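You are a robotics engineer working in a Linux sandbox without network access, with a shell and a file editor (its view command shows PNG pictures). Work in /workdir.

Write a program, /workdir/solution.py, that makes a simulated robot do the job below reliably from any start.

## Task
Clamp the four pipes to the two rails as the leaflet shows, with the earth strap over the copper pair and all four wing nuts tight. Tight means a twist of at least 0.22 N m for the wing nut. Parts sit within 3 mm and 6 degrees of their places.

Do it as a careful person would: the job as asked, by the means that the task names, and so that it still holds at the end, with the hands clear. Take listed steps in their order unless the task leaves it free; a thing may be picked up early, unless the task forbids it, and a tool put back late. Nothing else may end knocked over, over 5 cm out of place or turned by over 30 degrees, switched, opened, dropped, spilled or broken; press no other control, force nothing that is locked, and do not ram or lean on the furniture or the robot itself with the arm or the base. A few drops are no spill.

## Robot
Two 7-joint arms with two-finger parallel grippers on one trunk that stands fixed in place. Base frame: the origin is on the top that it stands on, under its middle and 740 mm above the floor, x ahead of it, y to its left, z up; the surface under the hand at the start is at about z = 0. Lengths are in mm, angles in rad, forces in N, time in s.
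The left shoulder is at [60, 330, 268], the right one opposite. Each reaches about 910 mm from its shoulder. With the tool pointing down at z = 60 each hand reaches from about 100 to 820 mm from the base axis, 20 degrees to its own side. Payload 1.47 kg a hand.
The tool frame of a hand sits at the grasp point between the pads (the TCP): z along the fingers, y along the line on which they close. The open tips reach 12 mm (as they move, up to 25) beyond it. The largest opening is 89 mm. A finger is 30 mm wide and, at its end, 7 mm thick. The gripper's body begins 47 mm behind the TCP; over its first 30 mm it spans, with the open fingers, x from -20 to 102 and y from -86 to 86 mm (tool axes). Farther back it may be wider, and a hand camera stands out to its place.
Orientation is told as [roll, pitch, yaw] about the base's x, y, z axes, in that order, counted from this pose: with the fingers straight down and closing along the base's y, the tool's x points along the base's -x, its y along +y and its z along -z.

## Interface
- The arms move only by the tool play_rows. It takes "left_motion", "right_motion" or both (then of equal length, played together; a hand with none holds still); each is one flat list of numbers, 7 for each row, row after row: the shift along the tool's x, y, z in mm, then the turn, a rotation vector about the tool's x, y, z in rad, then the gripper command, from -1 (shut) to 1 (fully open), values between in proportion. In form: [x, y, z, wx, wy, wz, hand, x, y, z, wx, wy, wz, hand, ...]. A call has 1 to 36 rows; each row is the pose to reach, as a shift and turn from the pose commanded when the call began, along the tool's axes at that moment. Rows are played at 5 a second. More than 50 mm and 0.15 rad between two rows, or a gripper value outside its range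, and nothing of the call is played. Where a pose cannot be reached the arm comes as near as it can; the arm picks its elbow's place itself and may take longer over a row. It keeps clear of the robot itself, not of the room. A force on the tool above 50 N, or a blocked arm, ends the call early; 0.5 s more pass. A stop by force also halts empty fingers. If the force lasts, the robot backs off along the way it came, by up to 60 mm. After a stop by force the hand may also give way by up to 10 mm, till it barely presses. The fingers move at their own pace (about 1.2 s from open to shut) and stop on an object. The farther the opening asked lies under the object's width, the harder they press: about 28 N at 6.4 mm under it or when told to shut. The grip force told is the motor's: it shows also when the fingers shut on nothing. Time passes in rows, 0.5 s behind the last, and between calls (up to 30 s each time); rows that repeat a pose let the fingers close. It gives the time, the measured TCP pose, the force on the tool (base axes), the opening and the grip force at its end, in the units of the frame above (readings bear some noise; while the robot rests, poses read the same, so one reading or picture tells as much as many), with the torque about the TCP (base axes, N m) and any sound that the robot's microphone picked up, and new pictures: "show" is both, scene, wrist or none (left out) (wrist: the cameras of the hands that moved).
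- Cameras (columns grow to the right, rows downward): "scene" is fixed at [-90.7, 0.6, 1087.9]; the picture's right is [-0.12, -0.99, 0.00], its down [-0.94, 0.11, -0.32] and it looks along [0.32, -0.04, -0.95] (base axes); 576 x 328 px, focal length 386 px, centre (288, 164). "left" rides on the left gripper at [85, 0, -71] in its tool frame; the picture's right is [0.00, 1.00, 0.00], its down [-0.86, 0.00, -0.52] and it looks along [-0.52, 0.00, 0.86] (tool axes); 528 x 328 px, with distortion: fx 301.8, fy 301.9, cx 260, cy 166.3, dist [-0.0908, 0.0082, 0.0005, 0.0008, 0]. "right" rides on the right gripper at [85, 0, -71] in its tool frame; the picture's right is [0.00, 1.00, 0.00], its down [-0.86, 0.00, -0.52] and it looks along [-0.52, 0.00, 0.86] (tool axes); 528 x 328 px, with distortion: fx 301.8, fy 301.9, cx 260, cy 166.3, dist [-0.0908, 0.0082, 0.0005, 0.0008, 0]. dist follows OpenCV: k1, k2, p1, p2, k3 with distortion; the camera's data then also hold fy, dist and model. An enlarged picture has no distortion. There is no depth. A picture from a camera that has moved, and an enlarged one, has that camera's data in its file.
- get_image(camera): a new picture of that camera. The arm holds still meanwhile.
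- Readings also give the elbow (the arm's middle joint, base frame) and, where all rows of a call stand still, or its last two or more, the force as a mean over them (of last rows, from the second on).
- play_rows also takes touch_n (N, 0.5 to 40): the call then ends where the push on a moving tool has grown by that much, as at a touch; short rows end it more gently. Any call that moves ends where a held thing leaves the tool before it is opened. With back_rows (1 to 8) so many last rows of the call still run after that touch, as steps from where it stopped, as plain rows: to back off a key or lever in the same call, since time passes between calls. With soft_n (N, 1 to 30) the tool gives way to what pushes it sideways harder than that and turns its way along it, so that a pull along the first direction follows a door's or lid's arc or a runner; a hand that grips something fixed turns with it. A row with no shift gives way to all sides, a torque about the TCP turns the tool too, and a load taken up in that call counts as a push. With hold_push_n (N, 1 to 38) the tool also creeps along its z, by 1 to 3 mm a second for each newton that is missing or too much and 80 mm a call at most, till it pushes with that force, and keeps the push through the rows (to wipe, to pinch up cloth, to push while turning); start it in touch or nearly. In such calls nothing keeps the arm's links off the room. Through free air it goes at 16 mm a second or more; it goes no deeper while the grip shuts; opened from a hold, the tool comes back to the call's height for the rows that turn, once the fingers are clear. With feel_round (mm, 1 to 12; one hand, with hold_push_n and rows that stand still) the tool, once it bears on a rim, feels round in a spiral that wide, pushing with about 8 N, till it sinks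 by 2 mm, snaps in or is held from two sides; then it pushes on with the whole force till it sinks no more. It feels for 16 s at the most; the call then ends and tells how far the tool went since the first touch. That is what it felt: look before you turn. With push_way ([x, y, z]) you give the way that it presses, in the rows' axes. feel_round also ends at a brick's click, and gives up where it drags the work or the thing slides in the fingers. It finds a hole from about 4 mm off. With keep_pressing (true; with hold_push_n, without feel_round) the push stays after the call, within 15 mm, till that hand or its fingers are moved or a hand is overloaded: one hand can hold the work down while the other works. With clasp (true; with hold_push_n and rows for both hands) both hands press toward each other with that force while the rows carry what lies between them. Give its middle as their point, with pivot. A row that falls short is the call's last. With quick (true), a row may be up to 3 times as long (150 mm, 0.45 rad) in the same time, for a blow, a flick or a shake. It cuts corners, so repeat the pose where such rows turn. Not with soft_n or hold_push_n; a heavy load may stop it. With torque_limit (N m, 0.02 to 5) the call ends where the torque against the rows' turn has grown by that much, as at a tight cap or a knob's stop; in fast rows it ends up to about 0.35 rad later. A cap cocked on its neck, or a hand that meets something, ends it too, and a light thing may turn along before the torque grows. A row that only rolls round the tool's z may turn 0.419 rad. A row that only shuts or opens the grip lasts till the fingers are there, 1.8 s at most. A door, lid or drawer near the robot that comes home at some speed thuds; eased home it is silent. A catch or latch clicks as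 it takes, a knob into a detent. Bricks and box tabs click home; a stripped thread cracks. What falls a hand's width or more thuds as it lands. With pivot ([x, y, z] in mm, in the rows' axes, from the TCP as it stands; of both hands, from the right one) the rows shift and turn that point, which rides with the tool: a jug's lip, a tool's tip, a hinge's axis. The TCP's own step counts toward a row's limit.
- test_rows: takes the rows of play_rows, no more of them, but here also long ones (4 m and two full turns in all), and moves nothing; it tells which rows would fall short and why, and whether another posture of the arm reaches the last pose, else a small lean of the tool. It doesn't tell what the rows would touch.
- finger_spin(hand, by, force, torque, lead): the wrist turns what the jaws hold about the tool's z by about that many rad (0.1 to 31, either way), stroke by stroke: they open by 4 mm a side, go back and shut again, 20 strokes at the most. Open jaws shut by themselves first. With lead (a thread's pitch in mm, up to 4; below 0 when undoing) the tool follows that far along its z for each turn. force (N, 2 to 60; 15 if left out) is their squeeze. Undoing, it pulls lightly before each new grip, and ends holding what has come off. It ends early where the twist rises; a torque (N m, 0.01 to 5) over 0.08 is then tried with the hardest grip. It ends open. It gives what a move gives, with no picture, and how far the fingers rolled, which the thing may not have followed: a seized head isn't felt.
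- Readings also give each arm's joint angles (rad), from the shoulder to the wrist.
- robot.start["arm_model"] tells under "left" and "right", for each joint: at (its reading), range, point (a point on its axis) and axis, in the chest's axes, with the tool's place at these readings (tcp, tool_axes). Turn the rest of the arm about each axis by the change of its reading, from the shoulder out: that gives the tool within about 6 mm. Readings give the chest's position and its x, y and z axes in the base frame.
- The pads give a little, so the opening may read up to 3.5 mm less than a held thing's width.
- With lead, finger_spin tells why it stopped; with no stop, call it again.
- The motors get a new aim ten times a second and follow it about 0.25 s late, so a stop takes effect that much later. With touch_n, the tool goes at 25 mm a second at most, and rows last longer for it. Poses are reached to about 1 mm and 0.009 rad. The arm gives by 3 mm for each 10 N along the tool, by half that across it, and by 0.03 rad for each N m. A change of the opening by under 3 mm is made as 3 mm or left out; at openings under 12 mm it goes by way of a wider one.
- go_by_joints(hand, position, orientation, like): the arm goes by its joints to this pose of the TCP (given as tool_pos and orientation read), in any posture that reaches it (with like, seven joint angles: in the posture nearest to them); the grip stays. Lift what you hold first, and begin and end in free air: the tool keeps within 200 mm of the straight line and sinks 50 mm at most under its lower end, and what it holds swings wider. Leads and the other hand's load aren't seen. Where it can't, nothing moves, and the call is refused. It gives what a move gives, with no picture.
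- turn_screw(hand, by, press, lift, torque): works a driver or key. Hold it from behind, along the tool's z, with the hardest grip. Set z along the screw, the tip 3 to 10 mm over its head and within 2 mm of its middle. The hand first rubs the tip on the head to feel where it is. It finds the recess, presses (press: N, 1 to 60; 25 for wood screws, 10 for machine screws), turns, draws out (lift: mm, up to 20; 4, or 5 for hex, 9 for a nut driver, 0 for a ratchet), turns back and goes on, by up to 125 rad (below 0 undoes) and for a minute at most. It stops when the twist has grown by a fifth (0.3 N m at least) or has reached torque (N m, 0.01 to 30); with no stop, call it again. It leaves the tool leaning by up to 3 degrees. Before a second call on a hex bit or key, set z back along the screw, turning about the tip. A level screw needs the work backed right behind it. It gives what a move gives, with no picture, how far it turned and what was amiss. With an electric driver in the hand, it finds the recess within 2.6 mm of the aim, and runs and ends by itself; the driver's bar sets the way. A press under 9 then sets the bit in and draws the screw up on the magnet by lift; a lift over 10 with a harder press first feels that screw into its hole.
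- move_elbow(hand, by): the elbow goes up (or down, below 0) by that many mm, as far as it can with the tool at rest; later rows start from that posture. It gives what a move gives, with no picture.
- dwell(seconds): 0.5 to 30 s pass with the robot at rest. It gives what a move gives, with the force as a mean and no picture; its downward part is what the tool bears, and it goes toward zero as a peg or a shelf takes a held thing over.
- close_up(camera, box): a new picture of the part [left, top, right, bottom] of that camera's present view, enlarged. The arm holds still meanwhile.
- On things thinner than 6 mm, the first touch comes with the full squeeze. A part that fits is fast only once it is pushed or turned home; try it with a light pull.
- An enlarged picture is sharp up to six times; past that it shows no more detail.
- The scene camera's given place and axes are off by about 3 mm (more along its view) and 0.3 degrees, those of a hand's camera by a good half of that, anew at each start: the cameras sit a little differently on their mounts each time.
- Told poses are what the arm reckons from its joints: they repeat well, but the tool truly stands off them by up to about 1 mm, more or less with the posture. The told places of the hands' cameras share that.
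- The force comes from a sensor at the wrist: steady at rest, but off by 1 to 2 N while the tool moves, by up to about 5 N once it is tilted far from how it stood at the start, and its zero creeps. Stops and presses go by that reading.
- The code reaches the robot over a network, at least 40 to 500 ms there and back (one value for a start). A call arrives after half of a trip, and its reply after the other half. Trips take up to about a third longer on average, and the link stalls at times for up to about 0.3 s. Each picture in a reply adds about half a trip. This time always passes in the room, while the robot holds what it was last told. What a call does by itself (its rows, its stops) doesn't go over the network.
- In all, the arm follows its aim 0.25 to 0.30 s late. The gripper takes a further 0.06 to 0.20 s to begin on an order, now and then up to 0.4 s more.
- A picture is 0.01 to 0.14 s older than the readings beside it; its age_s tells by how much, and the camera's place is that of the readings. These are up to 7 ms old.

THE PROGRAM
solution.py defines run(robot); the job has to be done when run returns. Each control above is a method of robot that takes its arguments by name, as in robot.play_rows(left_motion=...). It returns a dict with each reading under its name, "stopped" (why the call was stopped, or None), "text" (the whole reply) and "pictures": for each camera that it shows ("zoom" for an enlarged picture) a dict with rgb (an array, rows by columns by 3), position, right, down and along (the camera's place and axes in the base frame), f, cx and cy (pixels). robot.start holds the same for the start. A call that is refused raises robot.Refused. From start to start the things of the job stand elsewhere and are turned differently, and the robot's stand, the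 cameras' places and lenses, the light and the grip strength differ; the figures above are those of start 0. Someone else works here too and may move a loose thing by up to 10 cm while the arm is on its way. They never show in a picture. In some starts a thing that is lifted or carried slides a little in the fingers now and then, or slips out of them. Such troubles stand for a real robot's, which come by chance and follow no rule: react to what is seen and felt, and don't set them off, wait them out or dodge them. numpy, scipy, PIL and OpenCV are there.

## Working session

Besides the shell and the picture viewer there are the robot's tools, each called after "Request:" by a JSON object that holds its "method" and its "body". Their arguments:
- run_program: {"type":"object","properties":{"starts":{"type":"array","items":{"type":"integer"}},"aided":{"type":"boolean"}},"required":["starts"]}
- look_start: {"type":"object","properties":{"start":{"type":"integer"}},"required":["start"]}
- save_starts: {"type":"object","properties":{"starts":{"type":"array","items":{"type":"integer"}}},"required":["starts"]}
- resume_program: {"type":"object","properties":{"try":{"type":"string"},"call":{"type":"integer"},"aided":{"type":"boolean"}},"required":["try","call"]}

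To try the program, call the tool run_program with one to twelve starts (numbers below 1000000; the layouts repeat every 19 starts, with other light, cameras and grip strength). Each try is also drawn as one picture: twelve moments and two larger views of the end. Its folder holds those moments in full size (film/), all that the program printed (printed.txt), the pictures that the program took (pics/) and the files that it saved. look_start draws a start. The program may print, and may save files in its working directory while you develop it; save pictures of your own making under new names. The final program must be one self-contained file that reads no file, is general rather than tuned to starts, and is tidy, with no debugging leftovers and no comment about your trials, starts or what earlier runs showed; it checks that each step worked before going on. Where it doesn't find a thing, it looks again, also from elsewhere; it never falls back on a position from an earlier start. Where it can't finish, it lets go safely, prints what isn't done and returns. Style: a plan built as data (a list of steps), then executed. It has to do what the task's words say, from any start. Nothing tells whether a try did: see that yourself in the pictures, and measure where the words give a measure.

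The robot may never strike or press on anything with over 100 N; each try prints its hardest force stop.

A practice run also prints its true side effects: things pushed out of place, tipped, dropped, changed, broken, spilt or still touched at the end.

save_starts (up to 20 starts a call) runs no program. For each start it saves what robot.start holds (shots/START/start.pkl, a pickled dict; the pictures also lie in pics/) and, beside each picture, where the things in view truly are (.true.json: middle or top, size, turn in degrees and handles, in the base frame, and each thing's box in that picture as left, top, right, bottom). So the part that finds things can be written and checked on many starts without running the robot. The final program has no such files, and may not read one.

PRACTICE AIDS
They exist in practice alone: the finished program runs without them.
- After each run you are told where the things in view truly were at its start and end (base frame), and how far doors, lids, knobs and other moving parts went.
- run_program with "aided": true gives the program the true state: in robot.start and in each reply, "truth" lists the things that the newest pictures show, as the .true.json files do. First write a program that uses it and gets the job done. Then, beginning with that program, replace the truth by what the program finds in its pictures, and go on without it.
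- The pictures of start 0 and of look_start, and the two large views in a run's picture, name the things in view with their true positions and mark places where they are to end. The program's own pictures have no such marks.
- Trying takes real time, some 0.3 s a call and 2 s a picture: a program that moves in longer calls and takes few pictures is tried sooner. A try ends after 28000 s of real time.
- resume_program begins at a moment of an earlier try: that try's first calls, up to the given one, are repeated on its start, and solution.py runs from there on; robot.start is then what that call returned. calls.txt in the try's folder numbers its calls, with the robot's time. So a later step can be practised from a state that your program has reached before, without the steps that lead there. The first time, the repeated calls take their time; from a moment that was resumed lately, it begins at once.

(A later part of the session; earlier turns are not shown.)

Request:
{"method": "run_program", "body": {"starts": [152,171,190,209,160,179,157,153,156,170,165,161]}}

```text
start 152: the program ran to its end; ended at 1425 s after 645 calls; force stops 0; side effects: pc nut3 on the floor; picture: runs/068_start152/film.png
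truly, at the start (base frame, mm): small clamp top middle [332.0, -246.0, 11.0], turned 52.0 degrees; hot copper pipe middle [340.0, 203.0, 17.0], turned -90.0 degrees; small clamp saddle middle [230.0, -254.0, 11.0], turned 99.0 degrees; small clamp top middle [41.0, -119.0, 11.0], turned 77.0 degrees; cold copper pipe middle [340.0, 253.0, 17.0], turned -90.0 degrees; large clamp saddle middle [177.0, -467.0, 14.0], turned 122.0 degrees; large clamp top middle [374.0, -441.0, 13.0], turned -74.0 degrees; waste pipe middle [340.0, 308.0, 22.0], turned -90.0 degrees; large clamp saddle middle [248.0, -374.0, 14.0], turned -88.0 degrees; large clamp top middle [442.0, -229.0, 13.0], turned 57.0 degrees; waste pipe middle [340.0, 369.0, 22.0], turned -90.0 degrees; wing nut middle [421.0, 158.0, 7.0], turned -168.0 degrees; wing nut middle [83.0, -11.0, 7.0], turned -56.0 degrees; wing nut middle [451.0, 27.0, 7.0], turned 34.0 degrees; wing nut middle [29.0, -238.0, 7.0], turned 116.0 degrees; leaflet middle [630.0, 4.0, 133.0], turned -80.0 degrees
truly, at the end (base frame, mm): small clamp saddle middle [145.0, -122.0, 11.0], turned 8.0 degrees; small clamp top middle [332.0, -246.0, 11.0], turned 52.0 degrees; hot copper pipe middle [340.0, 203.0, 17.0], turned -90.0 degrees; small clamp saddle middle [230.0, -254.0, 11.0], turned 99.0 degrees; small clamp top middle [41.0, -119.0, 11.0], turned 77.0 degrees; cold copper pipe middle [340.0, 253.0, 17.0], turned -90.0 degrees; large clamp saddle middle [177.0, -467.0, 14.0], turned 122.0 degrees; large clamp top middle [374.0, -441.0, 13.0], turned -74.0 degrees; waste pipe middle [340.0, 308.0, 22.0], turned -90.0 degrees; large clamp saddle middle [248.0, -374.0, 14.0], turned -88.0 degrees; large clamp top middle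 [442.0, -229.0, 13.0], turned 57.0 degrees; waste pipe middle [340.0, 369.0, 22.0], turned -90.0 degrees; earth strap middle [180.0, 234.0, 10.0], turned -71.0 degrees; wing nut middle [421.0, 158.0, 7.0], turned -168.0 degrees; wing nut middle [83.0, -11.0, 7.0], turned -56.0 degrees; wing nut middle [451.0, 27.0, 7.0], turned 34.0 degrees
RESULT wing nut [  27. -238.] FAILED 1331
end 1425.2 642

start 171: the program ran to its end; ended at 340 s after 169 calls; force stops 0; side effects: none; picture: runs/068_start171/film.png
truly, at the start (base frame, mm): small clamp saddle middle [145.0, -122.0, 11.0], turned 8.0 degrees; small clamp top middle [332.0, -246.0, 11.0], turned 52.0 degrees; hot copper pipe middle [340.0, 203.0, 17.0], turned -90.0 degrees; small clamp saddle middle [230.0, -254.0, 11.0], turned 99.0 degrees; small clamp top middle [41.0, -119.0, 11.0], turned 77.0 degrees; cold copper pipe middle [340.0, 253.0, 17.0], turned -90.0 degrees; large clamp top middle [374.0, -441.0, 13.0], turned -74.0 degrees; waste pipe middle [340.0, 308.0, 22.0], turned -90.0 degrees; large clamp saddle middle [248.0, -374.0, 14.0], turned -88.0 degrees; large clamp top middle [442.0, -229.0, 13.0], turned 57.0 degrees; waste pipe middle [340.0, 369.0, 22.0], turned -90.0 degrees; earth strap middle [180.0, 234.0, 10.0], turned -71.0 degrees; wing nut middle [421.0, 158.0, 7.0], turned -168.0 degrees; wing nut middle [83.0, -11.0, 7.0], turned -56.0 degrees; wing nut middle [451.0, 27.0, 7.0], turned 34.0 degrees; leaflet middle [630.0, 4.0, 133.0], turned -80.0 degrees
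truly, at the end (base frame, mm): small clamp saddle middle [145.0, -122.0, 11.0], turned 8.0 degrees; small clamp top middle [332.0, -246.0, 11.0], turned 52.0 degrees; hot copper pipe middle [340.0, 203.0, 17.0], turned -90.0 degrees; small clamp saddle middle [230.0, -254.0, 11.0], turned 99.0 degrees; small clamp top middle [41.0, -119.0, 11.0], turned 77.0 degrees; cold copper pipe middle [340.0, 253.0, 17.0], turned -90.0 degrees; large clamp saddle middle [177.0, -467.0, 14.0], turned 122.0 degrees; large clamp top middle [374.0, -441.0, 13.0], turned -74.0 degrees; waste pipe middle [340.0, 308.0, 22.0], turned -90.0 degrees; large clamp saddle middle [248.0, -374.0, 14.0], turned -88.0 degrees; large clamp top middle [442.0, -229.0, 13.0], turned 57.0 degrees; waste pipe middle [340.0, 369.0, 22.0], turned -90.0 degrees; earth strap middle [180.0, 234.0, 10.0], turned -71.0 degrees; wing nut middle [421.0, 158.0, 7.0], turned -168.0 degrees; wing nut middle [83.0, -11.0, 7.0], turned -56.0 degrees; wing nut middle [451.0, 27.0, 7.0], turned 34.0 degrees
RESULT wing nut [  28. -237.] 3 253
end 340.2 168

start 190: the program ran to its end; ended at 209 s after 121 calls; force stops 0; side effects: none; picture: runs/068_start190/film.png
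truly, at the start (base frame, mm): small clamp top middle [332.0, -246.0, 11.0], turned 52.0 degrees; hot copper pipe middle [340.0, 203.0, 17.0], turned -90.0 degrees; small clamp saddle middle [230.0, -254.0, 11.0], turned 99.0 degrees; small clamp top middle [41.0, -119.0, 11.0], turned 77.0 degrees; cold copper pipe middle [340.0, 253.0, 17.0], turned -90.0 degrees; large clamp saddle middle [177.0, -467.0, 14.0], turned 122.0 degrees; large clamp top middle [375.0, -441.0, 13.0], turned -74.0 degrees; waste pipe middle [340.0, 308.0, 22.0], turned -90.0 degrees; large clamp saddle middle [248.0, -373.0, 14.0], turned -88.0 degrees; large clamp top middle [442.0, -229.0, 13.0], turned 57.0 degrees; waste pipe middle [340.0, 369.0, 22.0], turned -90.0 degrees; wing nut middle [421.0, 158.0, 7.0], turned -168.0 degrees; wing nut middle [451.0, 27.0, 7.0], turned 34.0 degrees; wing nut middle [29.0, -238.0, 7.0], turned 116.0 degrees; leaflet middle [630.0, 4.0, 133.0], turned -80.0 degrees; lock bolt middle [278.0, -714.0, 32.0], turned -90.0 degrees
truly, at the end (base frame, mm): small clamp saddle middle [145.0, -121.0, 11.0], turned 8.0 degrees; small clamp top middle [332.0, -246.0, 11.0], turned 52.0 degrees; hot copper pipe middle [340.0, 203.0, 17.0], turned -90.0 degrees; small clamp saddle middle [230.0, -254.0, 11.0], turned 99.0 degrees; small clamp top middle [41.0, -119.0, 11.0], turned 77.0 degrees; cold copper pipe middle [340.0, 253.0, 17.0], turned -90.0 degrees; large clamp saddle middle [177.0, -467.0, 14.0], turned 122.0 degrees; large clamp top middle [375.0, -441.0, 13.0], turned -74.0 degrees; waste pipe middle [340.0, 308.0, 22.0], turned -90.0 degrees; large clamp saddle middle [248.0, -373.0, 14.0], turned -88.0 degrees; large clamp top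 middle [442.0, -229.0, 13.0], turned 57.0 degrees; waste pipe middle [340.0, 369.0, 22.0], turned -90.0 degrees; earth strap middle [180.0, 234.0, 10.0], turned -71.0 degrees; wing nut middle [421.0, 158.0, 7.0], turned -168.0 degrees; wing nut middle [451.0, 27.0, 7.0], turned 34.0 degrees; wing nut middle [520.0, -405.0, 11.0], turned 2.0 degrees
RESULT wing nut [  29. -238.] 1 124
end 209.5 121

start 209: the program ran to its end; ended at 1443 s after 645 calls; force stops 0; side effects: pc nut3 on the floor; picture: runs/068_start209/film.png
truly, at the start (base frame, mm): small clamp top middle [332.0, -246.0, 11.0], turned 52.0 degrees; hot copper pipe middle [340.0, 203.0, 17.0], turned -90.0 degrees; small clamp saddle middle [230.0, -254.0, 11.0], turned 99.0 degrees; small clamp top middle [41.0, -119.0, 11.0], turned 77.0 degrees; cold copper pipe middle [340.0, 253.0, 17.0], turned -90.0 degrees; large clamp saddle middle [177.0, -467.0, 14.0], turned 122.0 degrees; large clamp top middle [374.0, -441.0, 13.0], turned -74.0 degrees; waste pipe middle [340.0, 308.0, 22.0], turned -90.0 degrees; large clamp saddle middle [248.0, -374.0, 14.0], turned -88.0 degrees; large clamp top middle [442.0, -229.0, 13.0], turned 57.0 degrees; waste pipe middle [340.0, 369.0, 22.0], turned -90.0 degrees; earth strap middle [180.0, 234.0, 10.0], turned -71.0 degrees; wing nut middle [421.0, 158.0, 7.0], turned -168.0 degrees; wing nut middle [451.0, 27.0, 7.0], turned 34.0 degrees; wing nut middle [29.0, -238.0, 7.0], turned 116.0 degrees; lock bolt middle [278.0, -714.0, 32.0], turned -90.0 degrees
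truly, at the end (base frame, mm): small clamp saddle middle [145.0, -122.0, 11.0], turned 8.0 degrees; small clamp top middle [332.0, -246.0, 11.0], turned 52.0 degrees; hot copper pipe middle [340.0, 203.0, 17.0], turned -90.0 degrees; small clamp saddle middle [230.0, -254.0, 11.0], turned 99.0 degrees; small clamp top middle [41.0, -119.0, 11.0], turned 77.0 degrees; cold copper pipe middle [340.0, 253.0, 17.0], turned -90.0 degrees; large clamp saddle middle [177.0, -467.0, 14.0], turned 122.0 degrees; large clamp top middle [374.0, -441.0, 13.0], turned -74.0 degrees; waste pipe middle [340.0, 308.0, 22.0], turned -90.0 degrees; large clamp saddle middle [248.0, -374.0, 14.0], turned -88.0 degrees; large clamp top middle [442.0, -229.0, 13.0], turned 57.0 degrees; waste pipe middle [340.0, 369.0, 22.0], turned -90.0 degrees; earth strap middle [180.0, 234.0, 10.0], turned -71.0 degrees; wing nut middle [421.0, 158.0, 7.0], turned -168.0 degrees; wing nut middle [451.0, 27.0, 7.0], turned 34.0 degrees; lock bolt middle [212.0, -766.0, 32.0], turned -90.0 degrees
RESULT wing nut [  29. -238.] FAILED 1350
end 1443.3 644

start 160: the program ran to its end; ended at 216 s after 127 calls; force stops 0; side effects: none; picture: runs/068_start160/film.png
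truly, at the start (base frame, mm): small clamp saddle middle [196.0, -202.0, 11.0], turned -94.0 degrees; small clamp top middle [281.0, -536.0, 11.0], turned 137.0 degrees; hot copper pipe middle [340.0, 103.0, 17.0], turned -90.0 degrees; small clamp saddle middle [421.0, -578.0, 11.0], turned 156.0 degrees; small clamp top middle [450.0, -301.0, 11.0], turned -29.0 degrees; cold copper pipe middle [340.0, 153.0, 17.0], turned -90.0 degrees; large clamp saddle middle [220.0, -391.0, 14.0], turned 154.0 degrees; large clamp top middle [327.0, -359.0, 13.0], turned -75.0 degrees; waste pipe middle [340.0, 208.0, 22.0], turned -90.0 degrees; large clamp saddle middle [582.0, -450.0, 14.0], turned 40.0 degrees; large clamp top middle [415.0, -409.0, 13.0], turned -99.0 degrees; waste pipe middle [340.0, 269.0, 22.0], turned -90.0 degrees; earth strap middle [124.0, 112.0, 10.0], turned 136.0 degrees; leaflet middle [641.0, -96.0, 133.0], turned -90.0 degrees; lock bolt middle [278.0, -814.0, 32.0], turned -90.0 degrees; rail plug middle [390.0, -837.0, 23.0], turned -90.0 degrees
truly, at the end (base frame, mm): small clamp saddle middle [196.0, -202.0, 11.0], turned -94.0 degrees; small clamp top middle [281.0, -536.0, 11.0], turned 137.0 degrees; hot copper pipe middle [340.0, 103.0, 17.0], turned -90.0 degrees; small clamp saddle middle [421.0, -578.0, 11.0], turned 156.0 degrees; small clamp top middle [450.0, -301.0, 11.0], turned -29.0 degrees; cold copper pipe middle [340.0, 153.0, 17.0], turned -90.0 degrees; large clamp saddle middle [220.0, -391.0, 14.0], turned 154.0 degrees; large clamp top middle [327.0, -359.0, 13.0], turned -75.0 degrees; waste pipe middle [340.0, 208.0, 22.0], turned -90.0 degrees; large clamp saddle middle [582.0, -450.0, 14.0], turned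 40.0 degrees; large clamp top middle [415.0, -409.0, 13.0], turned -99.0 degrees; waste pipe middle [340.0, 269.0, 22.0], turned -90.0 degrees; earth strap middle [124.0, 112.0, 10.0], turned 136.0 degrees; wing nut middle [355.0, -648.0, 11.0], turned 90.0 degrees; lock bolt middle [212.0, -866.0, 32.0], turned -90.0 degrees; lock bolt middle [212.0, -814.0, 32.0], turned -90.0 degrees
RESULT wing nut [  42. -230.] 0 71
RESULT wing nut [  94. -441.] 0 53
end 215.8 127

start 179: the program ran to its end; ended at 234 s after 126 calls; force stops 0; side effects: none; picture: runs/068_start179/film.png
truly, at the start (base frame, mm): small clamp top middle [281.0, -536.0, 11.0], turned 137.0 degrees; hot copper pipe middle [340.0, 103.0, 17.0], turned -90.0 degrees; small clamp saddle middle [421.0, -578.0, 11.0], turned 156.0 degrees; small clamp top middle [450.0, -301.0, 11.0], turned -29.0 degrees; cold copper pipe middle [340.0, 153.0, 17.0], turned -90.0 degrees; large clamp saddle middle [220.0, -391.0, 14.0], turned 154.0 degrees; large clamp top middle [327.0, -359.0, 13.0], turned -75.0 degrees; waste pipe middle [340.0, 208.0, 22.0], turned -90.0 degrees; large clamp saddle middle [582.0, -450.0, 14.0], turned 40.0 degrees; large clamp top middle [415.0, -409.0, 13.0], turned -99.0 degrees; waste pipe middle [340.0, 269.0, 22.0], turned -90.0 degrees; earth strap middle [124.0, 112.0, 10.0], turned 136.0 degrees; wing nut middle [153.0, -74.0, 7.0], turned -42.0 degrees; wing nut middle [93.0, -442.0, 7.0], turned -33.0 degrees; leaflet middle [641.0, -96.0, 133.0], turned -90.0 degrees
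truly, at the end (base frame, mm): small clamp saddle middle [196.0, -202.0, 11.0], turned -94.0 degrees; small clamp top middle [281.0, -536.0, 11.0], turned 137.0 degrees; hot copper pipe middle [340.0, 103.0, 17.0], turned -90.0 degrees; small clamp saddle middle [421.0, -578.0, 11.0], turned 156.0 degrees; small clamp top middle [450.0, -301.0, 11.0], turned -29.0 degrees; cold copper pipe middle [340.0, 153.0, 17.0], turned -90.0 degrees; large clamp saddle middle [220.0, -391.0, 14.0], turned 154.0 degrees; large clamp top middle [327.0, -359.0, 13.0], turned -75.0 degrees; waste pipe middle [340.0, 208.0, 22.0], turned -90.0 degrees; large clamp saddle middle [582.0, -450.0, 14.0], turned 40.0 degrees; large clamp top middle [415.0, -409.0, 13.0], turned -99.0 degrees; waste pipe middle [340.0, 269.0, 22.0], turned -90.0 degrees; earth strap middle [124.0, 112.0, 10.0], turned 136.0 degrees; wing nut middle [153.0, -74.0, 7.0], turned -42.0 degrees; wing nut middle [556.0, -372.0, 11.0], turned 119.0 degrees; lock bolt middle [212.0, -866.0, 32.0], turned -90.0 degrees
RESULT wing nut [  41. -230.] 0 76
RESULT wing nut [  93. -441.] 0 55
end 234.2 126

start 157: the program did not end by itself; ended at 95 s after 57 calls; force stops 0; side effects: none; picture: runs/068_start157/film.png
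truly, at the start (base frame, mm): small clamp saddle middle [94.0, 88.0, 11.0], turned 179.0 degrees; small clamp top middle [143.0, -34.0, 11.0], turned -49.0 degrees; hot copper pipe middle [340.0, 303.0, 17.0], turned -90.0 degrees; small clamp saddle middle [238.0, -129.0, 11.0], turned -36.0 degrees; small clamp top middle [614.0, -203.0, 11.0], turned -65.0 degrees; cold copper pipe middle [340.0, 353.0, 17.0], turned -90.0 degrees; large clamp saddle middle [103.0, -153.0, 14.0], turned -60.0 degrees; large clamp top middle [380.0, -107.0, 13.0], turned 170.0 degrees; waste pipe middle [340.0, 408.0, 22.0], turned -90.0 degrees; large clamp saddle middle [251.0, -381.0, 14.0], turned -97.0 degrees; large clamp top middle [406.0, -324.0, 13.0], turned 108.0 degrees; waste pipe middle [340.0, 469.0, 22.0], turned -90.0 degrees; earth strap middle [150.0, 248.0, 10.0], turned -4.0 degrees; wing nut middle [35.0, 176.0, 7.0], turned -54.0 degrees; wing nut middle [135.0, 175.0, 7.0], turned 30.0 degrees; wing nut middle [447.0, 4.0, 7.0], turned -2.0 degrees
truly, at the end (base frame, mm): small clamp saddle middle [94.0, 88.0, 11.0], turned 179.0 degrees; small clamp top middle [143.0, -34.0, 11.0], turned -49.0 degrees; hot copper pipe middle [340.0, 303.0, 17.0], turned -90.0 degrees; small clamp saddle middle [238.0, -129.0, 11.0], turned -36.0 degrees; small clamp top middle [614.0, -203.0, 11.0], turned -65.0 degrees; cold copper pipe middle [340.0, 353.0, 17.0], turned -90.0 degrees; large clamp saddle middle [103.0, -153.0, 14.0], turned -60.0 degrees; large clamp top middle [380.0, -107.0, 13.0], turned 170.0 degrees; waste pipe middle [340.0, 408.0, 22.0], turned -90.0 degrees; large clamp saddle middle [251.0, -381.0, 14.0], turned -97.0 degrees; large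 clamp top middle [406.0, -324.0, 13.0], turned 108.0 degrees; waste pipe middle [340.0, 469.0, 22.0], turned -90.0 degrees; earth strap middle [150.0, 248.0, 10.0], turned -4.0 degrees; wing nut middle [35.0, 176.0, 7.0], turned -54.0 degrees; wing nut middle [135.0, 175.0, 7.0], turned 30.0 degrees; wing nut middle [447.0, 4.0, 7.0], turned -2.0 degrees

start 153: the program ran to its end; ended at 508 s after 335 calls; force stops 0; side effects: none; picture: runs/068_start153/film.png
truly, at the start (base frame, mm): small clamp saddle middle [116.0, 172.0, 11.0], turned 14.0 degrees; small clamp top middle [116.0, 45.0, 11.0], turned 92.0 degrees; hot copper pipe middle [340.0, 403.0, 17.0], turned -90.0 degrees; small clamp saddle middle [86.0, -111.0, 11.0], turned 77.0 degrees; small clamp top middle [469.0, -119.0, 11.0], turned 47.0 degrees; cold copper pipe middle [340.0, 453.0, 17.0], turned -90.0 degrees; large clamp saddle middle [383.0, -41.0, 14.0], turned 112.0 degrees; large clamp top middle [564.0, -143.0, 13.0], turned -96.0 degrees; waste pipe middle [340.0, 508.0, 22.0], turned -90.0 degrees; large clamp saddle middle [452.0, -278.0, 14.0], turned 135.0 degrees; large clamp top middle [253.0, -107.0, 13.0], turned 117.0 degrees; waste pipe middle [340.0, 569.0, 22.0], turned -90.0 degrees; earth strap middle [143.0, 450.0, 10.0], turned 166.0 degrees; wing nut middle [186.0, 579.0, 7.0], turned 67.0 degrees; wing nut middle [160.0, 306.0, 7.0], turned -8.0 degrees; wing nut middle [185.0, 103.0, 7.0], turned -147.0 degrees
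truly, at the end (base frame, mm): small clamp saddle middle [116.0, 172.0, 11.0], turned 14.0 degrees; small clamp top middle [116.0, 45.0, 11.0], turned 92.0 degrees; hot copper pipe middle [340.0, 403.0, 17.0], turned -90.0 degrees; small clamp saddle middle [86.0, -111.0, 11.0], turned 77.0 degrees; small clamp top middle [469.0, -119.0, 11.0], turned 47.0 degrees; cold copper pipe middle [340.0, 453.0, 17.0], turned -90.0 degrees; large clamp saddle middle [383.0, -41.0, 14.0], turned 112.0 degrees; large clamp top middle [564.0, -143.0, 13.0], turned -96.0 degrees; waste pipe middle [340.0, 508.0, 22.0], turned -90.0 degrees; large clamp saddle middle [452.0, -278.0, 14.0], turned 135.0 degrees; large clamp top middle [253.0, -107.0, 13.0], turned 117.0 degrees; waste pipe middle [340.0, 569.0, 22.0], turned -90.0 degrees; wing nut middle [352.0, 691.0, 11.0], turned 91.0 degrees; wing nut middle [185.0, 103.0, 7.0], turned -147.0 degrees; wing nut middle [561.0, -291.0, 7.0], turned 29.0 degrees; cone spring middle [215.0, 940.0, 12.0], turned -90.0 degrees
RESULT wing nut [157. 306.] 2 192
RESULT wing nut [137. 248.] 2 222
end 507.6 264

start 156: the program ran to its end; ended at 167 s after 85 calls; force stops 0; side effects: none; picture: runs/068_start156/film.png
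truly, at the start (base frame, mm): small clamp saddle middle [86.0, 109.0, 11.0], turned 177.0 degrees; small clamp top middle [244.0, -19.0, 11.0], turned 97.0 degrees; hot copper pipe middle [340.0, 403.0, 17.0], turned -90.0 degrees; small clamp top middle [186.0, -203.0, 11.0], turned -86.0 degrees; cold copper pipe middle [340.0, 453.0, 17.0], turned -90.0 degrees; large clamp saddle middle [140.0, -26.0, 14.0], turned -99.0 degrees; large clamp top middle [403.0, -199.0, 13.0], turned -85.0 degrees; waste pipe middle [340.0, 508.0, 22.0], turned -90.0 degrees; large clamp saddle middle [334.0, -250.0, 14.0], turned -114.0 degrees; large clamp top middle [527.0, -92.0, 13.0], turned -22.0 degrees; waste pipe middle [340.0, 569.0, 22.0], turned -90.0 degrees; earth strap middle [99.0, 559.0, 10.0], turned -8.0 degrees; wing nut middle [189.0, 449.0, 7.0], turned -67.0 degrees; wing nut middle [468.0, 254.0, 7.0], turned 159.0 degrees; wing nut middle [76.0, 222.0, 7.0], turned 93.0 degrees; leaflet middle [643.0, 188.0, 133.0], turned -86.0 degrees
truly, at the end (base frame, mm): small clamp saddle middle [86.0, 109.0, 11.0], turned 177.0 degrees; small clamp top middle [244.0, -19.0, 11.0], turned 97.0 degrees; hot copper pipe middle [340.0, 403.0, 17.0], turned -90.0 degrees; small clamp saddle middle [174.0, 213.0, 11.0], turned 149.0 degrees; small clamp top middle [186.0, -203.0, 11.0], turned -86.0 degrees; cold copper pipe middle [340.0, 453.0, 17.0], turned -90.0 degrees; large clamp saddle middle [140.0, -26.0, 14.0], turned -99.0 degrees; large clamp top middle [403.0, -199.0, 13.0], turned -85.0 degrees; waste pipe middle [340.0, 508.0, 22.0], turned -90.0 degrees; large clamp saddle middle [334.0, -250.0, 14.0], turned -114.0 degrees; large clamp top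 middle [527.0, -92.0, 13.0], turned -22.0 degrees; waste pipe middle [340.0, 569.0, 22.0], turned -90.0 degrees; earth strap middle [99.0, 559.0, 10.0], turned -8.0 degrees; wing nut middle [189.0, 449.0, 7.0], turned -67.0 degrees; wing nut middle [468.0, 254.0, 7.0], turned 159.0 degrees; wing nut middle [367.0, -47.0, 6.0], turned 157.0 degrees
RESULT wing nut [ 76. 222.] 0 64
end 166.9 85

start 170: the program ran to its end; ended at 138 s after 77 calls; force stops 0; side effects: none; picture: runs/068_start170/film.png
truly, at the start (base frame, mm): small clamp saddle middle [80.0, -181.0, 11.0], turned -139.0 degrees; small clamp top middle [367.0, -466.0, 11.0], turned 119.0 degrees; hot copper pipe middle [340.0, 3.0, 17.0], turned -90.0 degrees; small clamp saddle middle [212.0, -173.0, 11.0], turned 66.0 degrees; small clamp top middle [483.0, -655.0, 11.0], turned -87.0 degrees; cold copper pipe middle [340.0, 53.0, 17.0], turned -90.0 degrees; large clamp saddle middle [273.0, -531.0, 14.0], turned 104.0 degrees; large clamp top middle [522.0, -549.0, 13.0], turned 97.0 degrees; waste pipe middle [340.0, 108.0, 22.0], turned -90.0 degrees; large clamp saddle middle [226.0, -406.0, 14.0], turned -45.0 degrees; large clamp top middle [365.0, -604.0, 13.0], turned 153.0 degrees; waste pipe middle [340.0, 169.0, 22.0], turned -90.0 degrees; earth strap middle [74.0, 149.0, 10.0], turned 106.0 degrees; wing nut middle [194.0, -90.0, 7.0], turned -22.0 degrees; wing nut middle [267.0, -44.0, 7.0], turned 169.0 degrees; wing nut middle [36.0, -464.0, 7.0], turned 143.0 degrees
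truly, at the end (base frame, mm): small clamp saddle middle [80.0, -181.0, 11.0], turned -139.0 degrees; small clamp top middle [367.0, -466.0, 11.0], turned 119.0 degrees; hot copper pipe middle [340.0, 3.0, 17.0], turned -90.0 degrees; small clamp saddle middle [212.0, -173.0, 11.0], turned 66.0 degrees; small clamp top middle [483.0, -655.0, 11.0], turned -87.0 degrees; cold copper pipe middle [340.0, 53.0, 17.0], turned -90.0 degrees; large clamp saddle middle [273.0, -531.0, 14.0], turned 104.0 degrees; large clamp top middle [522.0, -549.0, 13.0], turned 97.0 degrees; waste pipe middle [340.0, 108.0, 22.0], turned -90.0 degrees; large clamp saddle middle [226.0, -406.0, 14.0], turned -45.0 degrees; large clamp top middle [365.0, -604.0, 13.0], turned 153.0 degrees; waste pipe middle [340.0, 169.0, 22.0], turned -90.0 degrees; earth strap middle [74.0, 149.0, 10.0], turned 106.0 degrees; wing nut middle [194.0, -90.0, 7.0], turned -22.0 degrees; wing nut middle [267.0, -44.0, 7.0], turned 169.0 degrees; wing nut middle [36.0, -464.0, 7.0], turned 143.0 degrees
RESULT wing nut [ 119. -446.] 1 54
end 138.1 77

start 165: the program ran to its end; ended at 165 s after 100 calls; force stops 0; side effects: none; picture: runs/068_start165/film.png
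truly, at the start (base frame, mm): small clamp saddle middle [54.0, 153.0, 11.0], turned 65.0 degrees; small clamp top middle [142.0, -213.0, 11.0], turned 125.0 degrees; hot copper pipe middle [340.0, 403.0, 17.0], turned -90.0 degrees; small clamp saddle middle [181.0, 208.0, 11.0], turned -59.0 degrees; small clamp top middle [400.0, -53.0, 11.0], turned 59.0 degrees; cold copper pipe middle [340.0, 453.0, 17.0], turned -90.0 degrees; large clamp saddle middle [239.0, 40.0, 14.0], turned 137.0 degrees; large clamp top middle [472.0, -258.0, 13.0], turned 116.0 degrees; waste pipe middle [340.0, 508.0, 22.0], turned -90.0 degrees; large clamp saddle middle [69.0, -106.0, 14.0], turned 92.0 degrees; large clamp top middle [358.0, -183.0, 13.0], turned -52.0 degrees; waste pipe middle [340.0, 569.0, 22.0], turned -90.0 degrees; earth strap middle [168.0, 447.0, 10.0], turned -112.0 degrees; wing nut middle [464.0, 315.0, 7.0], turned -40.0 degrees; wing nut middle [297.0, -71.0, 7.0], turned 72.0 degrees; wing nut middle [459.0, 33.0, 7.0], turned 141.0 degrees
truly, at the end (base frame, mm): small clamp saddle middle [54.0, 153.0, 11.0], turned 65.0 degrees; small clamp top middle [142.0, -213.0, 11.0], turned 125.0 degrees; hot copper pipe middle [340.0, 403.0, 17.0], turned -90.0 degrees; small clamp saddle middle [181.0, 208.0, 11.0], turned -59.0 degrees; small clamp top middle [400.0, -53.0, 11.0], turned 59.0 degrees; cold copper pipe middle [340.0, 453.0, 17.0], turned -90.0 degrees; large clamp saddle middle [239.0, 40.0, 14.0], turned 137.0 degrees; large clamp top middle [472.0, -258.0, 13.0], turned 116.0 degrees; waste pipe middle [340.0, 508.0, 22.0], turned -90.0 degrees; large clamp saddle middle [69.0, -106.0, 14.0], turned 92.0 degrees; large clamp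 top middle [358.0, -183.0, 13.0], turned -52.0 degrees; waste pipe middle [340.0, 569.0, 22.0], turned -90.0 degrees; wing nut middle [519.0, 531.0, 7.0], turned 151.0 degrees; wing nut middle [464.0, 315.0, 7.0], turned -40.0 degrees; wing nut middle [297.0, -71.0, 7.0], turned 72.0 degrees; wing nut middle [459.0, 33.0, 7.0], turned 141.0 degrees
RESULT wing nut [176. 300.] 0 80
end 165.2 100

start 161: the program ran to its end; ended at 173 s after 90 calls; force stops 0; side effects: none; picture: runs/068_start161/film.png
truly, at the start (base frame, mm): small clamp saddle middle [180.0, 115.0, 11.0], turned 111.0 degrees; small clamp top middle [222.0, -105.0, 11.0], turned -35.0 degrees; hot copper pipe middle [340.0, 403.0, 17.0], turned -90.0 degrees; small clamp saddle middle [111.0, 103.0, 11.0], turned -77.0 degrees; small clamp top middle [104.0, -141.0, 11.0], turned -32.0 degrees; cold copper pipe middle [340.0, 453.0, 17.0], turned -90.0 degrees; large clamp saddle middle [209.0, -2.0, 14.0], turned -7.0 degrees; large clamp top middle [354.0, -140.0, 13.0], turned -79.0 degrees; waste pipe middle [340.0, 508.0, 22.0], turned -90.0 degrees; large clamp saddle middle [203.0, -288.0, 14.0], turned 175.0 degrees; large clamp top middle [495.0, -170.0, 13.0], turned 11.0 degrees; waste pipe middle [340.0, 569.0, 22.0], turned -90.0 degrees; earth strap middle [148.0, 487.0, 10.0], turned -133.0 degrees; wing nut middle [476.0, 219.0, 7.0], turned -172.0 degrees; wing nut middle [421.0, -97.0, 7.0], turned -130.0 degrees; leaflet middle [614.0, 103.0, 133.0], turned -91.0 degrees
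truly, at the end (base frame, mm): small clamp saddle middle [180.0, 115.0, 11.0], turned 111.0 degrees; small clamp top middle [222.0, -105.0, 11.0], turned -35.0 degrees; hot copper pipe middle [340.0, 403.0, 17.0], turned -90.0 degrees; small clamp saddle middle [111.0, 103.0, 11.0], turned -77.0 degrees; small clamp top middle [104.0, -141.0, 11.0], turned -32.0 degrees; cold copper pipe middle [340.0, 453.0, 17.0], turned -90.0 degrees; large clamp saddle middle [209.0, -2.0, 14.0], turned -7.0 degrees; large clamp top middle [354.0, -140.0, 13.0], turned -79.0 degrees; waste pipe middle [340.0, 508.0, 22.0], turned -90.0 degrees; large clamp saddle middle [203.0, -288.0, 14.0], turned 175.0 degrees; large clamp top middle [495.0, -170.0, 13.0], turned 11.0 degrees; waste pipe middle [340.0, 569.0, 22.0], turned -90.0 degrees; wing nut middle [476.0, 219.0, 7.0], turned -172.0 degrees; wing nut middle [402.0, -248.0, 7.0], turned 150.0 degrees; connector channel middle [170.0, -785.0, 12.0], turned -92.0 degrees; short splice rail middle [265.0, -700.0, 23.0], turned -93.0 degrees
RESULT wing nut [129. 244.] 0 69
end 172.9 90
```

```bash
cd /workdir && tail -5 runs/068_start157/printed.txt; for s in 152 209 171 190; do echo == $s; awk '/survey/{f=1;next} f' runs/068_start$s/log.txt | grep -v "test " | head -22 | cut -c1-190; done
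```

```text
== 152
[107|61]   NO WAY right [ -35.1 -210.3   81.6] b156 l45 from [ 149.9 -890.   370. ] b-81 l0 [-1.375, 0.36, -0.049, 1.168, 0.014, 1.613, -0.009]
[107|61]   NO WAY right [ -48.1 -204.7   67.5] b156 l45 from [ 149.9 -890.   370. ] b-81 l0 [-1.375, 0.36, -0.049, 1.168, 0.014, 1.613, -0.009]
[107|61]   NO WAY right [ -16.6 -194.4   71. ] b156 l45 from [ 149.9 -890.   370. ] b-81 l0 [-1.375, 0.36, -0.049, 1.168, 0.014, 1.613, -0.009]
[120|69] inspect wing nut [  28.2 -237.9    6.7] moved [ 0.8 -0.3 -0.1] q0.72 up-0.18 
[135|79] inspect wing nut [  28.  -237.8    6.6] moved [-0.2  0.1 -0.1] q0.74 up-0.17 
[139|81] PUSH wing nut right [  28.  -237.8    6.6] [  63.8 -227.9   31.1] b109 l33 by [-191.5  -36.5    0. ] cost 31.1
[141|82]     play r {'touch_n': 3} [  64.  -227.5   31.5] F [ 0.2 -0.2  1.1] Tz 0.03 w 0.0 q7 -0.454 
[149|83]     play r {'touch_n': 12} [ -42.4 -248.2   31.1] F [ 0.3 -0.1  1.3] Tz 0.03 w 0.0 q7 -0.251 
[155|84]     play r {'touch_n': 12} [-127.6 -264.5   30.5] F [ 0.1 -0.5  1.8] Tz 0.02 w 0.0 q7 -0.108 ['heard: thud, thud']
[158|87] SEARCH wing nut [-106.  -263.4    6.6] {}
[201|100]   NO WAY left [-126.  -270.7  246.4] b20 l15 from [149.9 890.  370. ] b81 l0 [-1.374, 0.361, -0.054, 1.166, 0.017, 1.614, -0.007]
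[201|100]   NO WAY left [-122.4 -291.8  244.9] b-120 l0 from [149.9 890.  370. ] b81 l0 [-1.374, 0.361, -0.054, 1.166, 0.017, 1.614, -0.007]
[201|100]   NO WAY left [-131.2 -284.5  244.9] b-140 l0 from [149.9 890.  370. ] b81 l0 [-1.374, 0.361, -0.054, 1.166, 0.017, 1.614, -0.007]
[201|100]   NO WAY left [-136.9 -274.6  244.9] b-160 l0 from [149.9 890.  370. ] b81 l0 [-1.374, 0.361, -0.054, 1.166, 0.017, 1.614, -0.007]
[201|100]   NO WAY left [-190.8 -263.4  229.4] b180 l15 from [149.9 890.  370. ] b81 l0 [-1.374, 0.361, -0.054, 1.166, 0.017, 1.614, -0.007]
[201|100]   NO WAY left [-126.  -270.7  246.4] b20 l15 from [149.9 890.  370. ] b81 l0 [-1.374, 0.361, -0.054, 1.166, 0.017, 1.614, -0.007]
[201|100]   NO WAY left [-190.8 -263.4  229.4] b180 l15 from [149.9 890.  370. ] b81 l0 [-1.374, 0.361, -0.054, 1.166, 0.017, 1.614, -0.007]
[201|100]   NO WAY left [-136.9 -274.6  244.9] b-160 l0 from [149.9 890.  370. ] b81 l0 [-1.374, 0.361, -0.054, 1.166, 0.017, 1.614, -0.007]
[201|100]   NO WAY left [-131.2 -284.5  244.9] b-140 l0 from [149.9 890.  370. ] b81 l0 [-1.374, 0.361, -0.054, 1.166, 0.017, 1.614, -0.007]
[201|100]   NO WAY left [-122.4 -291.8  244.9] b-120 l0 from [149.9 890.  370. ] b81 l0 [-1.374, 0.361, -0.054, 1.166, 0.017, 1.614, -0.007]
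[201|100]   NO WAY left [-190.8 -263.4  229.4] b180 l15 from [149.9 890.  370. ] b81 l0 [-1.374, 0.361, -0.054, 1.166, 0.017, 1.614, -0.007]
[201|100]   NO WAY left [-136.9 -274.6  244.9] b-160 l0 from [149.9 890.  370. ] b81 l0 [-1.374, 0.361, -0.054, 1.166, 0.017, 1.614, -0.007]
== 209
[108|61]   NO WAY right [ -33.9 -210.5   81.6] b157 l45 from [ 150.1 -890.   370. ] b-81 l0 [-1.363, 0.363, -0.066, 1.162, 0.024, 1.62, -0.014]
[108|61]   NO WAY right [ -46.9 -204.9   67.5] b157 l45 from [ 150.1 -890.   370. ] b-81 l0 [-1.363, 0.363, -0.066, 1.162, 0.024, 1.62, -0.014]
[108|61]   NO WAY right [ -15.5 -194.5   71. ] b157 l45 from [ 150.1 -890.   370. ] b-81 l0 [-1.363, 0.363, -0.066, 1.162, 0.024, 1.62, -0.014]
[120|68] inspect wing nut [  29.8 -237.9    6.6] moved [ 1.1 -0.4 -0.2] q0.81 up-0.17 
[123|70] PUSH wing nut right [  29.8 -237.9    6.6] [  65.6 -228.1   31.1] b109 l33 by [-191.7  -35.7    0. ] cost 31.3
[125|71]     play r {'touch_n': 3} [  66.7 -228.1   30.6] F [ 0.2 -0.2  0.4] Tz -0.02 w 0.0 q7 -0.454 
[133|72]     play r {'touch_n': 12} [ -38.5 -247.6   30.8] F [ 0.3 -0.1  0.4] Tz -0.03 w 0.0 q7 -0.257 
[140|73]     play r {'touch_n': 12} [-126.2 -263.3   30.8] F [ 0.5 -0.2  0.8] Tz -0.05 w 0.0 q7 -0.11 ['heard: thud, thud, thud']
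[144|76] SEARCH wing nut [-104.4 -262.9    6.6] {}
[187|89]   NO WAY left [-124.4 -270.2  246.4] b20 l15 from [150.1 890.  370. ] b81 l0 [-1.363, 0.361, -0.07, 1.166, 0.026, 1.614, -0.01]
[187|89]   NO WAY left [-120.9 -291.4  244.9] b-120 l0 from [150.1 890.  370. ] b81 l0 [-1.363, 0.361, -0.07, 1.166, 0.026, 1.614, -0.01]
[187|89]   NO WAY left [-129.6 -284.1  244.9] b-140 l0 from [150.1 890.  370. ] b81 l0 [-1.363, 0.361, -0.07, 1.166, 0.026, 1.614, -0.01]
[187|89]   NO WAY left [-135.3 -274.2  244.9] b-160 l0 from [150.1 890.  370. ] b81 l0 [-1.363, 0.361, -0.07, 1.166, 0.026, 1.614, -0.01]
[187|89]   NO WAY left [-189.2 -262.9  229.4] b180 l15 from [150.1 890.  370. ] b81 l0 [-1.363, 0.361, -0.07, 1.166, 0.026, 1.614, -0.01]
[187|89]   NO WAY left [-124.4 -270.2  246.4] b20 l15 from [150.1 890.  370. ] b81 l0 [-1.363, 0.361, -0.07, 1.166, 0.026, 1.614, -0.01]
[187|89]   NO WAY left [-189.2 -262.9  229.4] b180 l15 from [150.1 890.  370. ] b81 l0 [-1.363, 0.361, -0.07, 1.166, 0.026, 1.614, -0.01]
[187|89]   NO WAY left [-135.3 -274.2  244.9] b-160 l0 from [150.1 890.  370. ] b81 l0 [-1.363, 0.361, -0.07, 1.166, 0.026, 1.614, -0.01]
[187|89]   NO WAY left [-129.6 -284.1  244.9] b-140 l0 from [150.1 890.  370. ] b81 l0 [-1.363, 0.361, -0.07, 1.166, 0.026, 1.614, -0.01]
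[187|89]   NO WAY left [-120.9 -291.4  244.9] b-120 l0 from [150.1 890.  370. ] b81 l0 [-1.363, 0.361, -0.07, 1.166, 0.026, 1.614, -0.01]
[187|89]   NO WAY left [-189.2 -262.9  229.4] b180 l15 from [150.1 890.  370. ] b81 l0 [-1.363, 0.361, -0.07, 1.166, 0.026, 1.614, -0.01]
[187|89]   NO WAY left [-135.3 -274.2  244.9] b-160 l0 from [150.1 890.  370. ] b81 l0 [-1.363, 0.361, -0.07, 1.166, 0.026, 1.614, -0.01]
[187|89]   NO WAY left [-129.6 -284.1  244.9] b-140 l0 from [150.1 890.  370. ] b81 l0 [-1.363, 0.361, -0.07, 1.166, 0.026, 1.614, -0.01]
== 171
[111|63]   NO WAY right [ -34.2 -209.5   81.7] b157 l45 from [ 150.  -890.1  370. ] b-81 l0 [-1.384, 0.363, -0.038, 1.162, 0.014, 1.616, -0.005]
[111|63]   NO WAY right [ -47.2 -203.9   67.5] b157 l45 from [ 150.  -890.1  370. ] b-81 l0 [-1.384, 0.363, -0.038, 1.162, 0.014, 1.616, -0.005]
[111|63]   NO WAY right [ -15.7 -193.5   71. ] b157 l45 from [ 150.  -890.1  370. ] b-81 l0 [-1.384, 0.363, -0.038, 1.162, 0.014, 1.616, -0.005]
[125|71] inspect wing nut [  27.4 -236.6    6.3] moved [-1.  -0.  -0.4] q0.77 up-0.19 
[129|73] PUSH wing nut right [  27.4 -236.6    6.3] [  -5.2 -248.8   31.1] b107 l33 by [148.8  71.4   0. ] cost 27.5
[131|74]     play r {'touch_n': 3} [  -5.6 -249.1   30.8] F [ 0.   0.  -0.6] Tz 0.0 w 0.0 q7 0.417 
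[139|75]     play r {'touch_n': 12} [  92.3 -202.3   30.9] F [-0.3  0.1 -0.8] Tz 0.0 w 0.0 q7 0.216 
[143|76]     play r {'touch_n': 12} [ 143.6 -177.8   30.6] F [-0.1 -0.2 -0.8] Tz 0.01 w 0.0 q7 0.129 
[146|79] SEARCH wing nut [ 131.5 -186.7    6.3] {}
[163|87] found [452.  28.] q0.97 u-0.2; [420. 157.] q0.89 u-0.2; [ 84. -11.] q0.91 u-0.2; [ 102. -233.] q0.83 u-0.2
[172|92] inspect wing nut [ 100.7 -233.3    6.1] moved [-0.9 -0.2 -0.7] q0.80 up-0.41 
[175|94] PICK wing nut left w 31.7 [  98.9 -223.1   29.8] b115 l30 cost 26.7 relay
[178|95]     play l {'touch_n': 2} [  97.9 -222.    28.6] F [-0.8 -0.6  0.8] Tz 0.09 w 40.7 q7 -1.489 ['st 8 (left hand): touch']
[183|99] PRINT trouble the fingers shut on 0 mm instead of 32 mm
[187|103] inspect wing nut [ 114.9 -239.6    6. ] moved [14.3 -6.3 -0.1] q0.83 up-0.40 
[204|111] inspect wing nut [ 115.1 -238.7    6.4] moved [0.2 0.9 0.4] q0.82 up-0.42 
[207|113] PICK wing nut left w 39 [ 119.8 -229.    27.1] b64 l10 cost 17.8 relay
[210|114]     play l {'touch_n': 2} [ 120.  -228.8   25.7] F [-0.4 -0.2  0.8] Tz 0.0 w 47.6 q7 2.428 ['st 8 (left hand): touch']
[213|118]   load [ 0.3 -0.9 -0.5 -1.4 -0.   0. ] borne 0.92 w38.8 
[220|122]     go_b l  [478.2 307.5 195.3] F [ 2.2  1.2 -0.4] Tz 0.26 w 0.0 q7 2.463 ['heard: thud', 'stopped (left hand): the held thing left the tool']
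[220|122] PRINT trouble the wing nut slipped out of the fingers
[220|122] SEARCH wing nut [478.2 307.5 195.3] {}
== 190
[114|68] inspect wing nut [  27.6 -235.3    6.6] moved [-1.7  2.3 -0.1] q0.72 up-0.17 
[123|75] inspect wing nut [  26.6 -236.2    6.5] moved [-1.  -0.9 -0.1] q0.73 up-0.18 
[127|77] PUSH wing nut right [  26.6 -236.2    6.5] [  -5.9 -248.6   31.1] b108 l33 by [139.3  68.    0. ] cost 28.6
[129|78]     play r {'touch_n': 3} [  -6.2 -248.8   30.8] F [-0.4 -0.1 -0.1] Tz 0.03 w 0.0 q7 0.419 
[136|79]     play r {'touch_n': 12} [  90.4 -201.3   31.3] F [-2.6  0.1  2.9] Tz -0.01 w 0.0 q7 0.218 
[140|80]     play r {'touch_n': 12} [ 133.5 -180.7   30.3] F [-0.5 -0.2  0.2] Tz 0.03 w 0.0 q7 0.145 
[143|83] SEARCH wing nut [ 124.1 -188.5    6.5] {}
[155|89] found [ 83. -10.] q0.82 u-0.2; [451.  29.] q0.98 u-0.2; [ 726. -230.] q0.69 u-0.2; [ 763. -236.] q0.66 u-0.2; [422. 159.] q0.88 u-0.2; [ 111. -225.] q0.84 u-0.2
[181|103] inspect wing nut [ 109.8 -225.     6.5] moved [-1.3 -0.3 -0.3] q0.87 up-0.41 
[184|105] PICK wing nut right w 39 [ 121.7 -226.7   28.7] b172 l45 cost 19.7 relay
[187|106]     play r {'touch_n': 2} [ 123.3 -227.    26.9] F [-0.4 -0.8  1.3] Tz -0.02 w 46.7 q7 -2.988 ['st 8 (right hand): touch']
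[190|110]   load [-0.1 -0.7  1.  -0.5  0.   0. ] borne 0.87 w38.8 
[199|115]     play r {'touch_n': 3} [ 519.9 -389.1   27.8] F [-1.2  0.1  0.3] Tz 0.1 w 38.8 q7 -0.688 ['st 15 (right hand): touch']
[201|117] SET DOWN [ 519.8 -410.3   10.6]
[201|117] PRINT RESULT wing nut [  29. -238.    7.] 1 124
[210|121] END cpu 42.404906472
```

```bash
cd /workdir && ls -la runs/068_start157 | head -20; tail -5 runs/068_start157/log.txt | cut -c1-600; tail -3 runs/068_start157/calls.txt; cat runs/068_start157/printed.txt; free -m
```

```text
total 1736
drwxr-xr-x   4 agent agent    4096 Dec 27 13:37 .
drwxr-xr-x 196 agent agent    4096 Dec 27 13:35 ..
-rw-r--r--   1 agent agent    1185 Jan  1  1970 calls.txt
drwxr-xr-x   2 agent agent    4096 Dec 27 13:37 film
-rw-r--r--   1 agent agent 1610927 Jan  1  1970 film.png
-rw-r--r--   1 agent agent     155 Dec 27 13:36 log.txt
drwxr-xr-x   2 agent agent    4096 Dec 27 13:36 pics
-rw-r--r--   1 agent agent       0 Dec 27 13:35 printed.txt
-rw-r--r--   1 agent agent  139218 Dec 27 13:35 solution.py
[66|44] cal right [ 1.  -0.4 -0.4  0.1  0.1  0. ] [338.9  89.7  -0.4] b0 l180
[94|57] cal left [-0.1 -0.7 -1.8  0.  -0.   0. ] [339.7  90.5  -0.5] b0 l180
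55 91.2 s close_up
56 94.3 s go_by_joints
57 94.6 s close_up
               total        used        free      shared  buff/cache   available
Mem:            3987         350        3311          13         550        3636
Swap:              0           0           0
```

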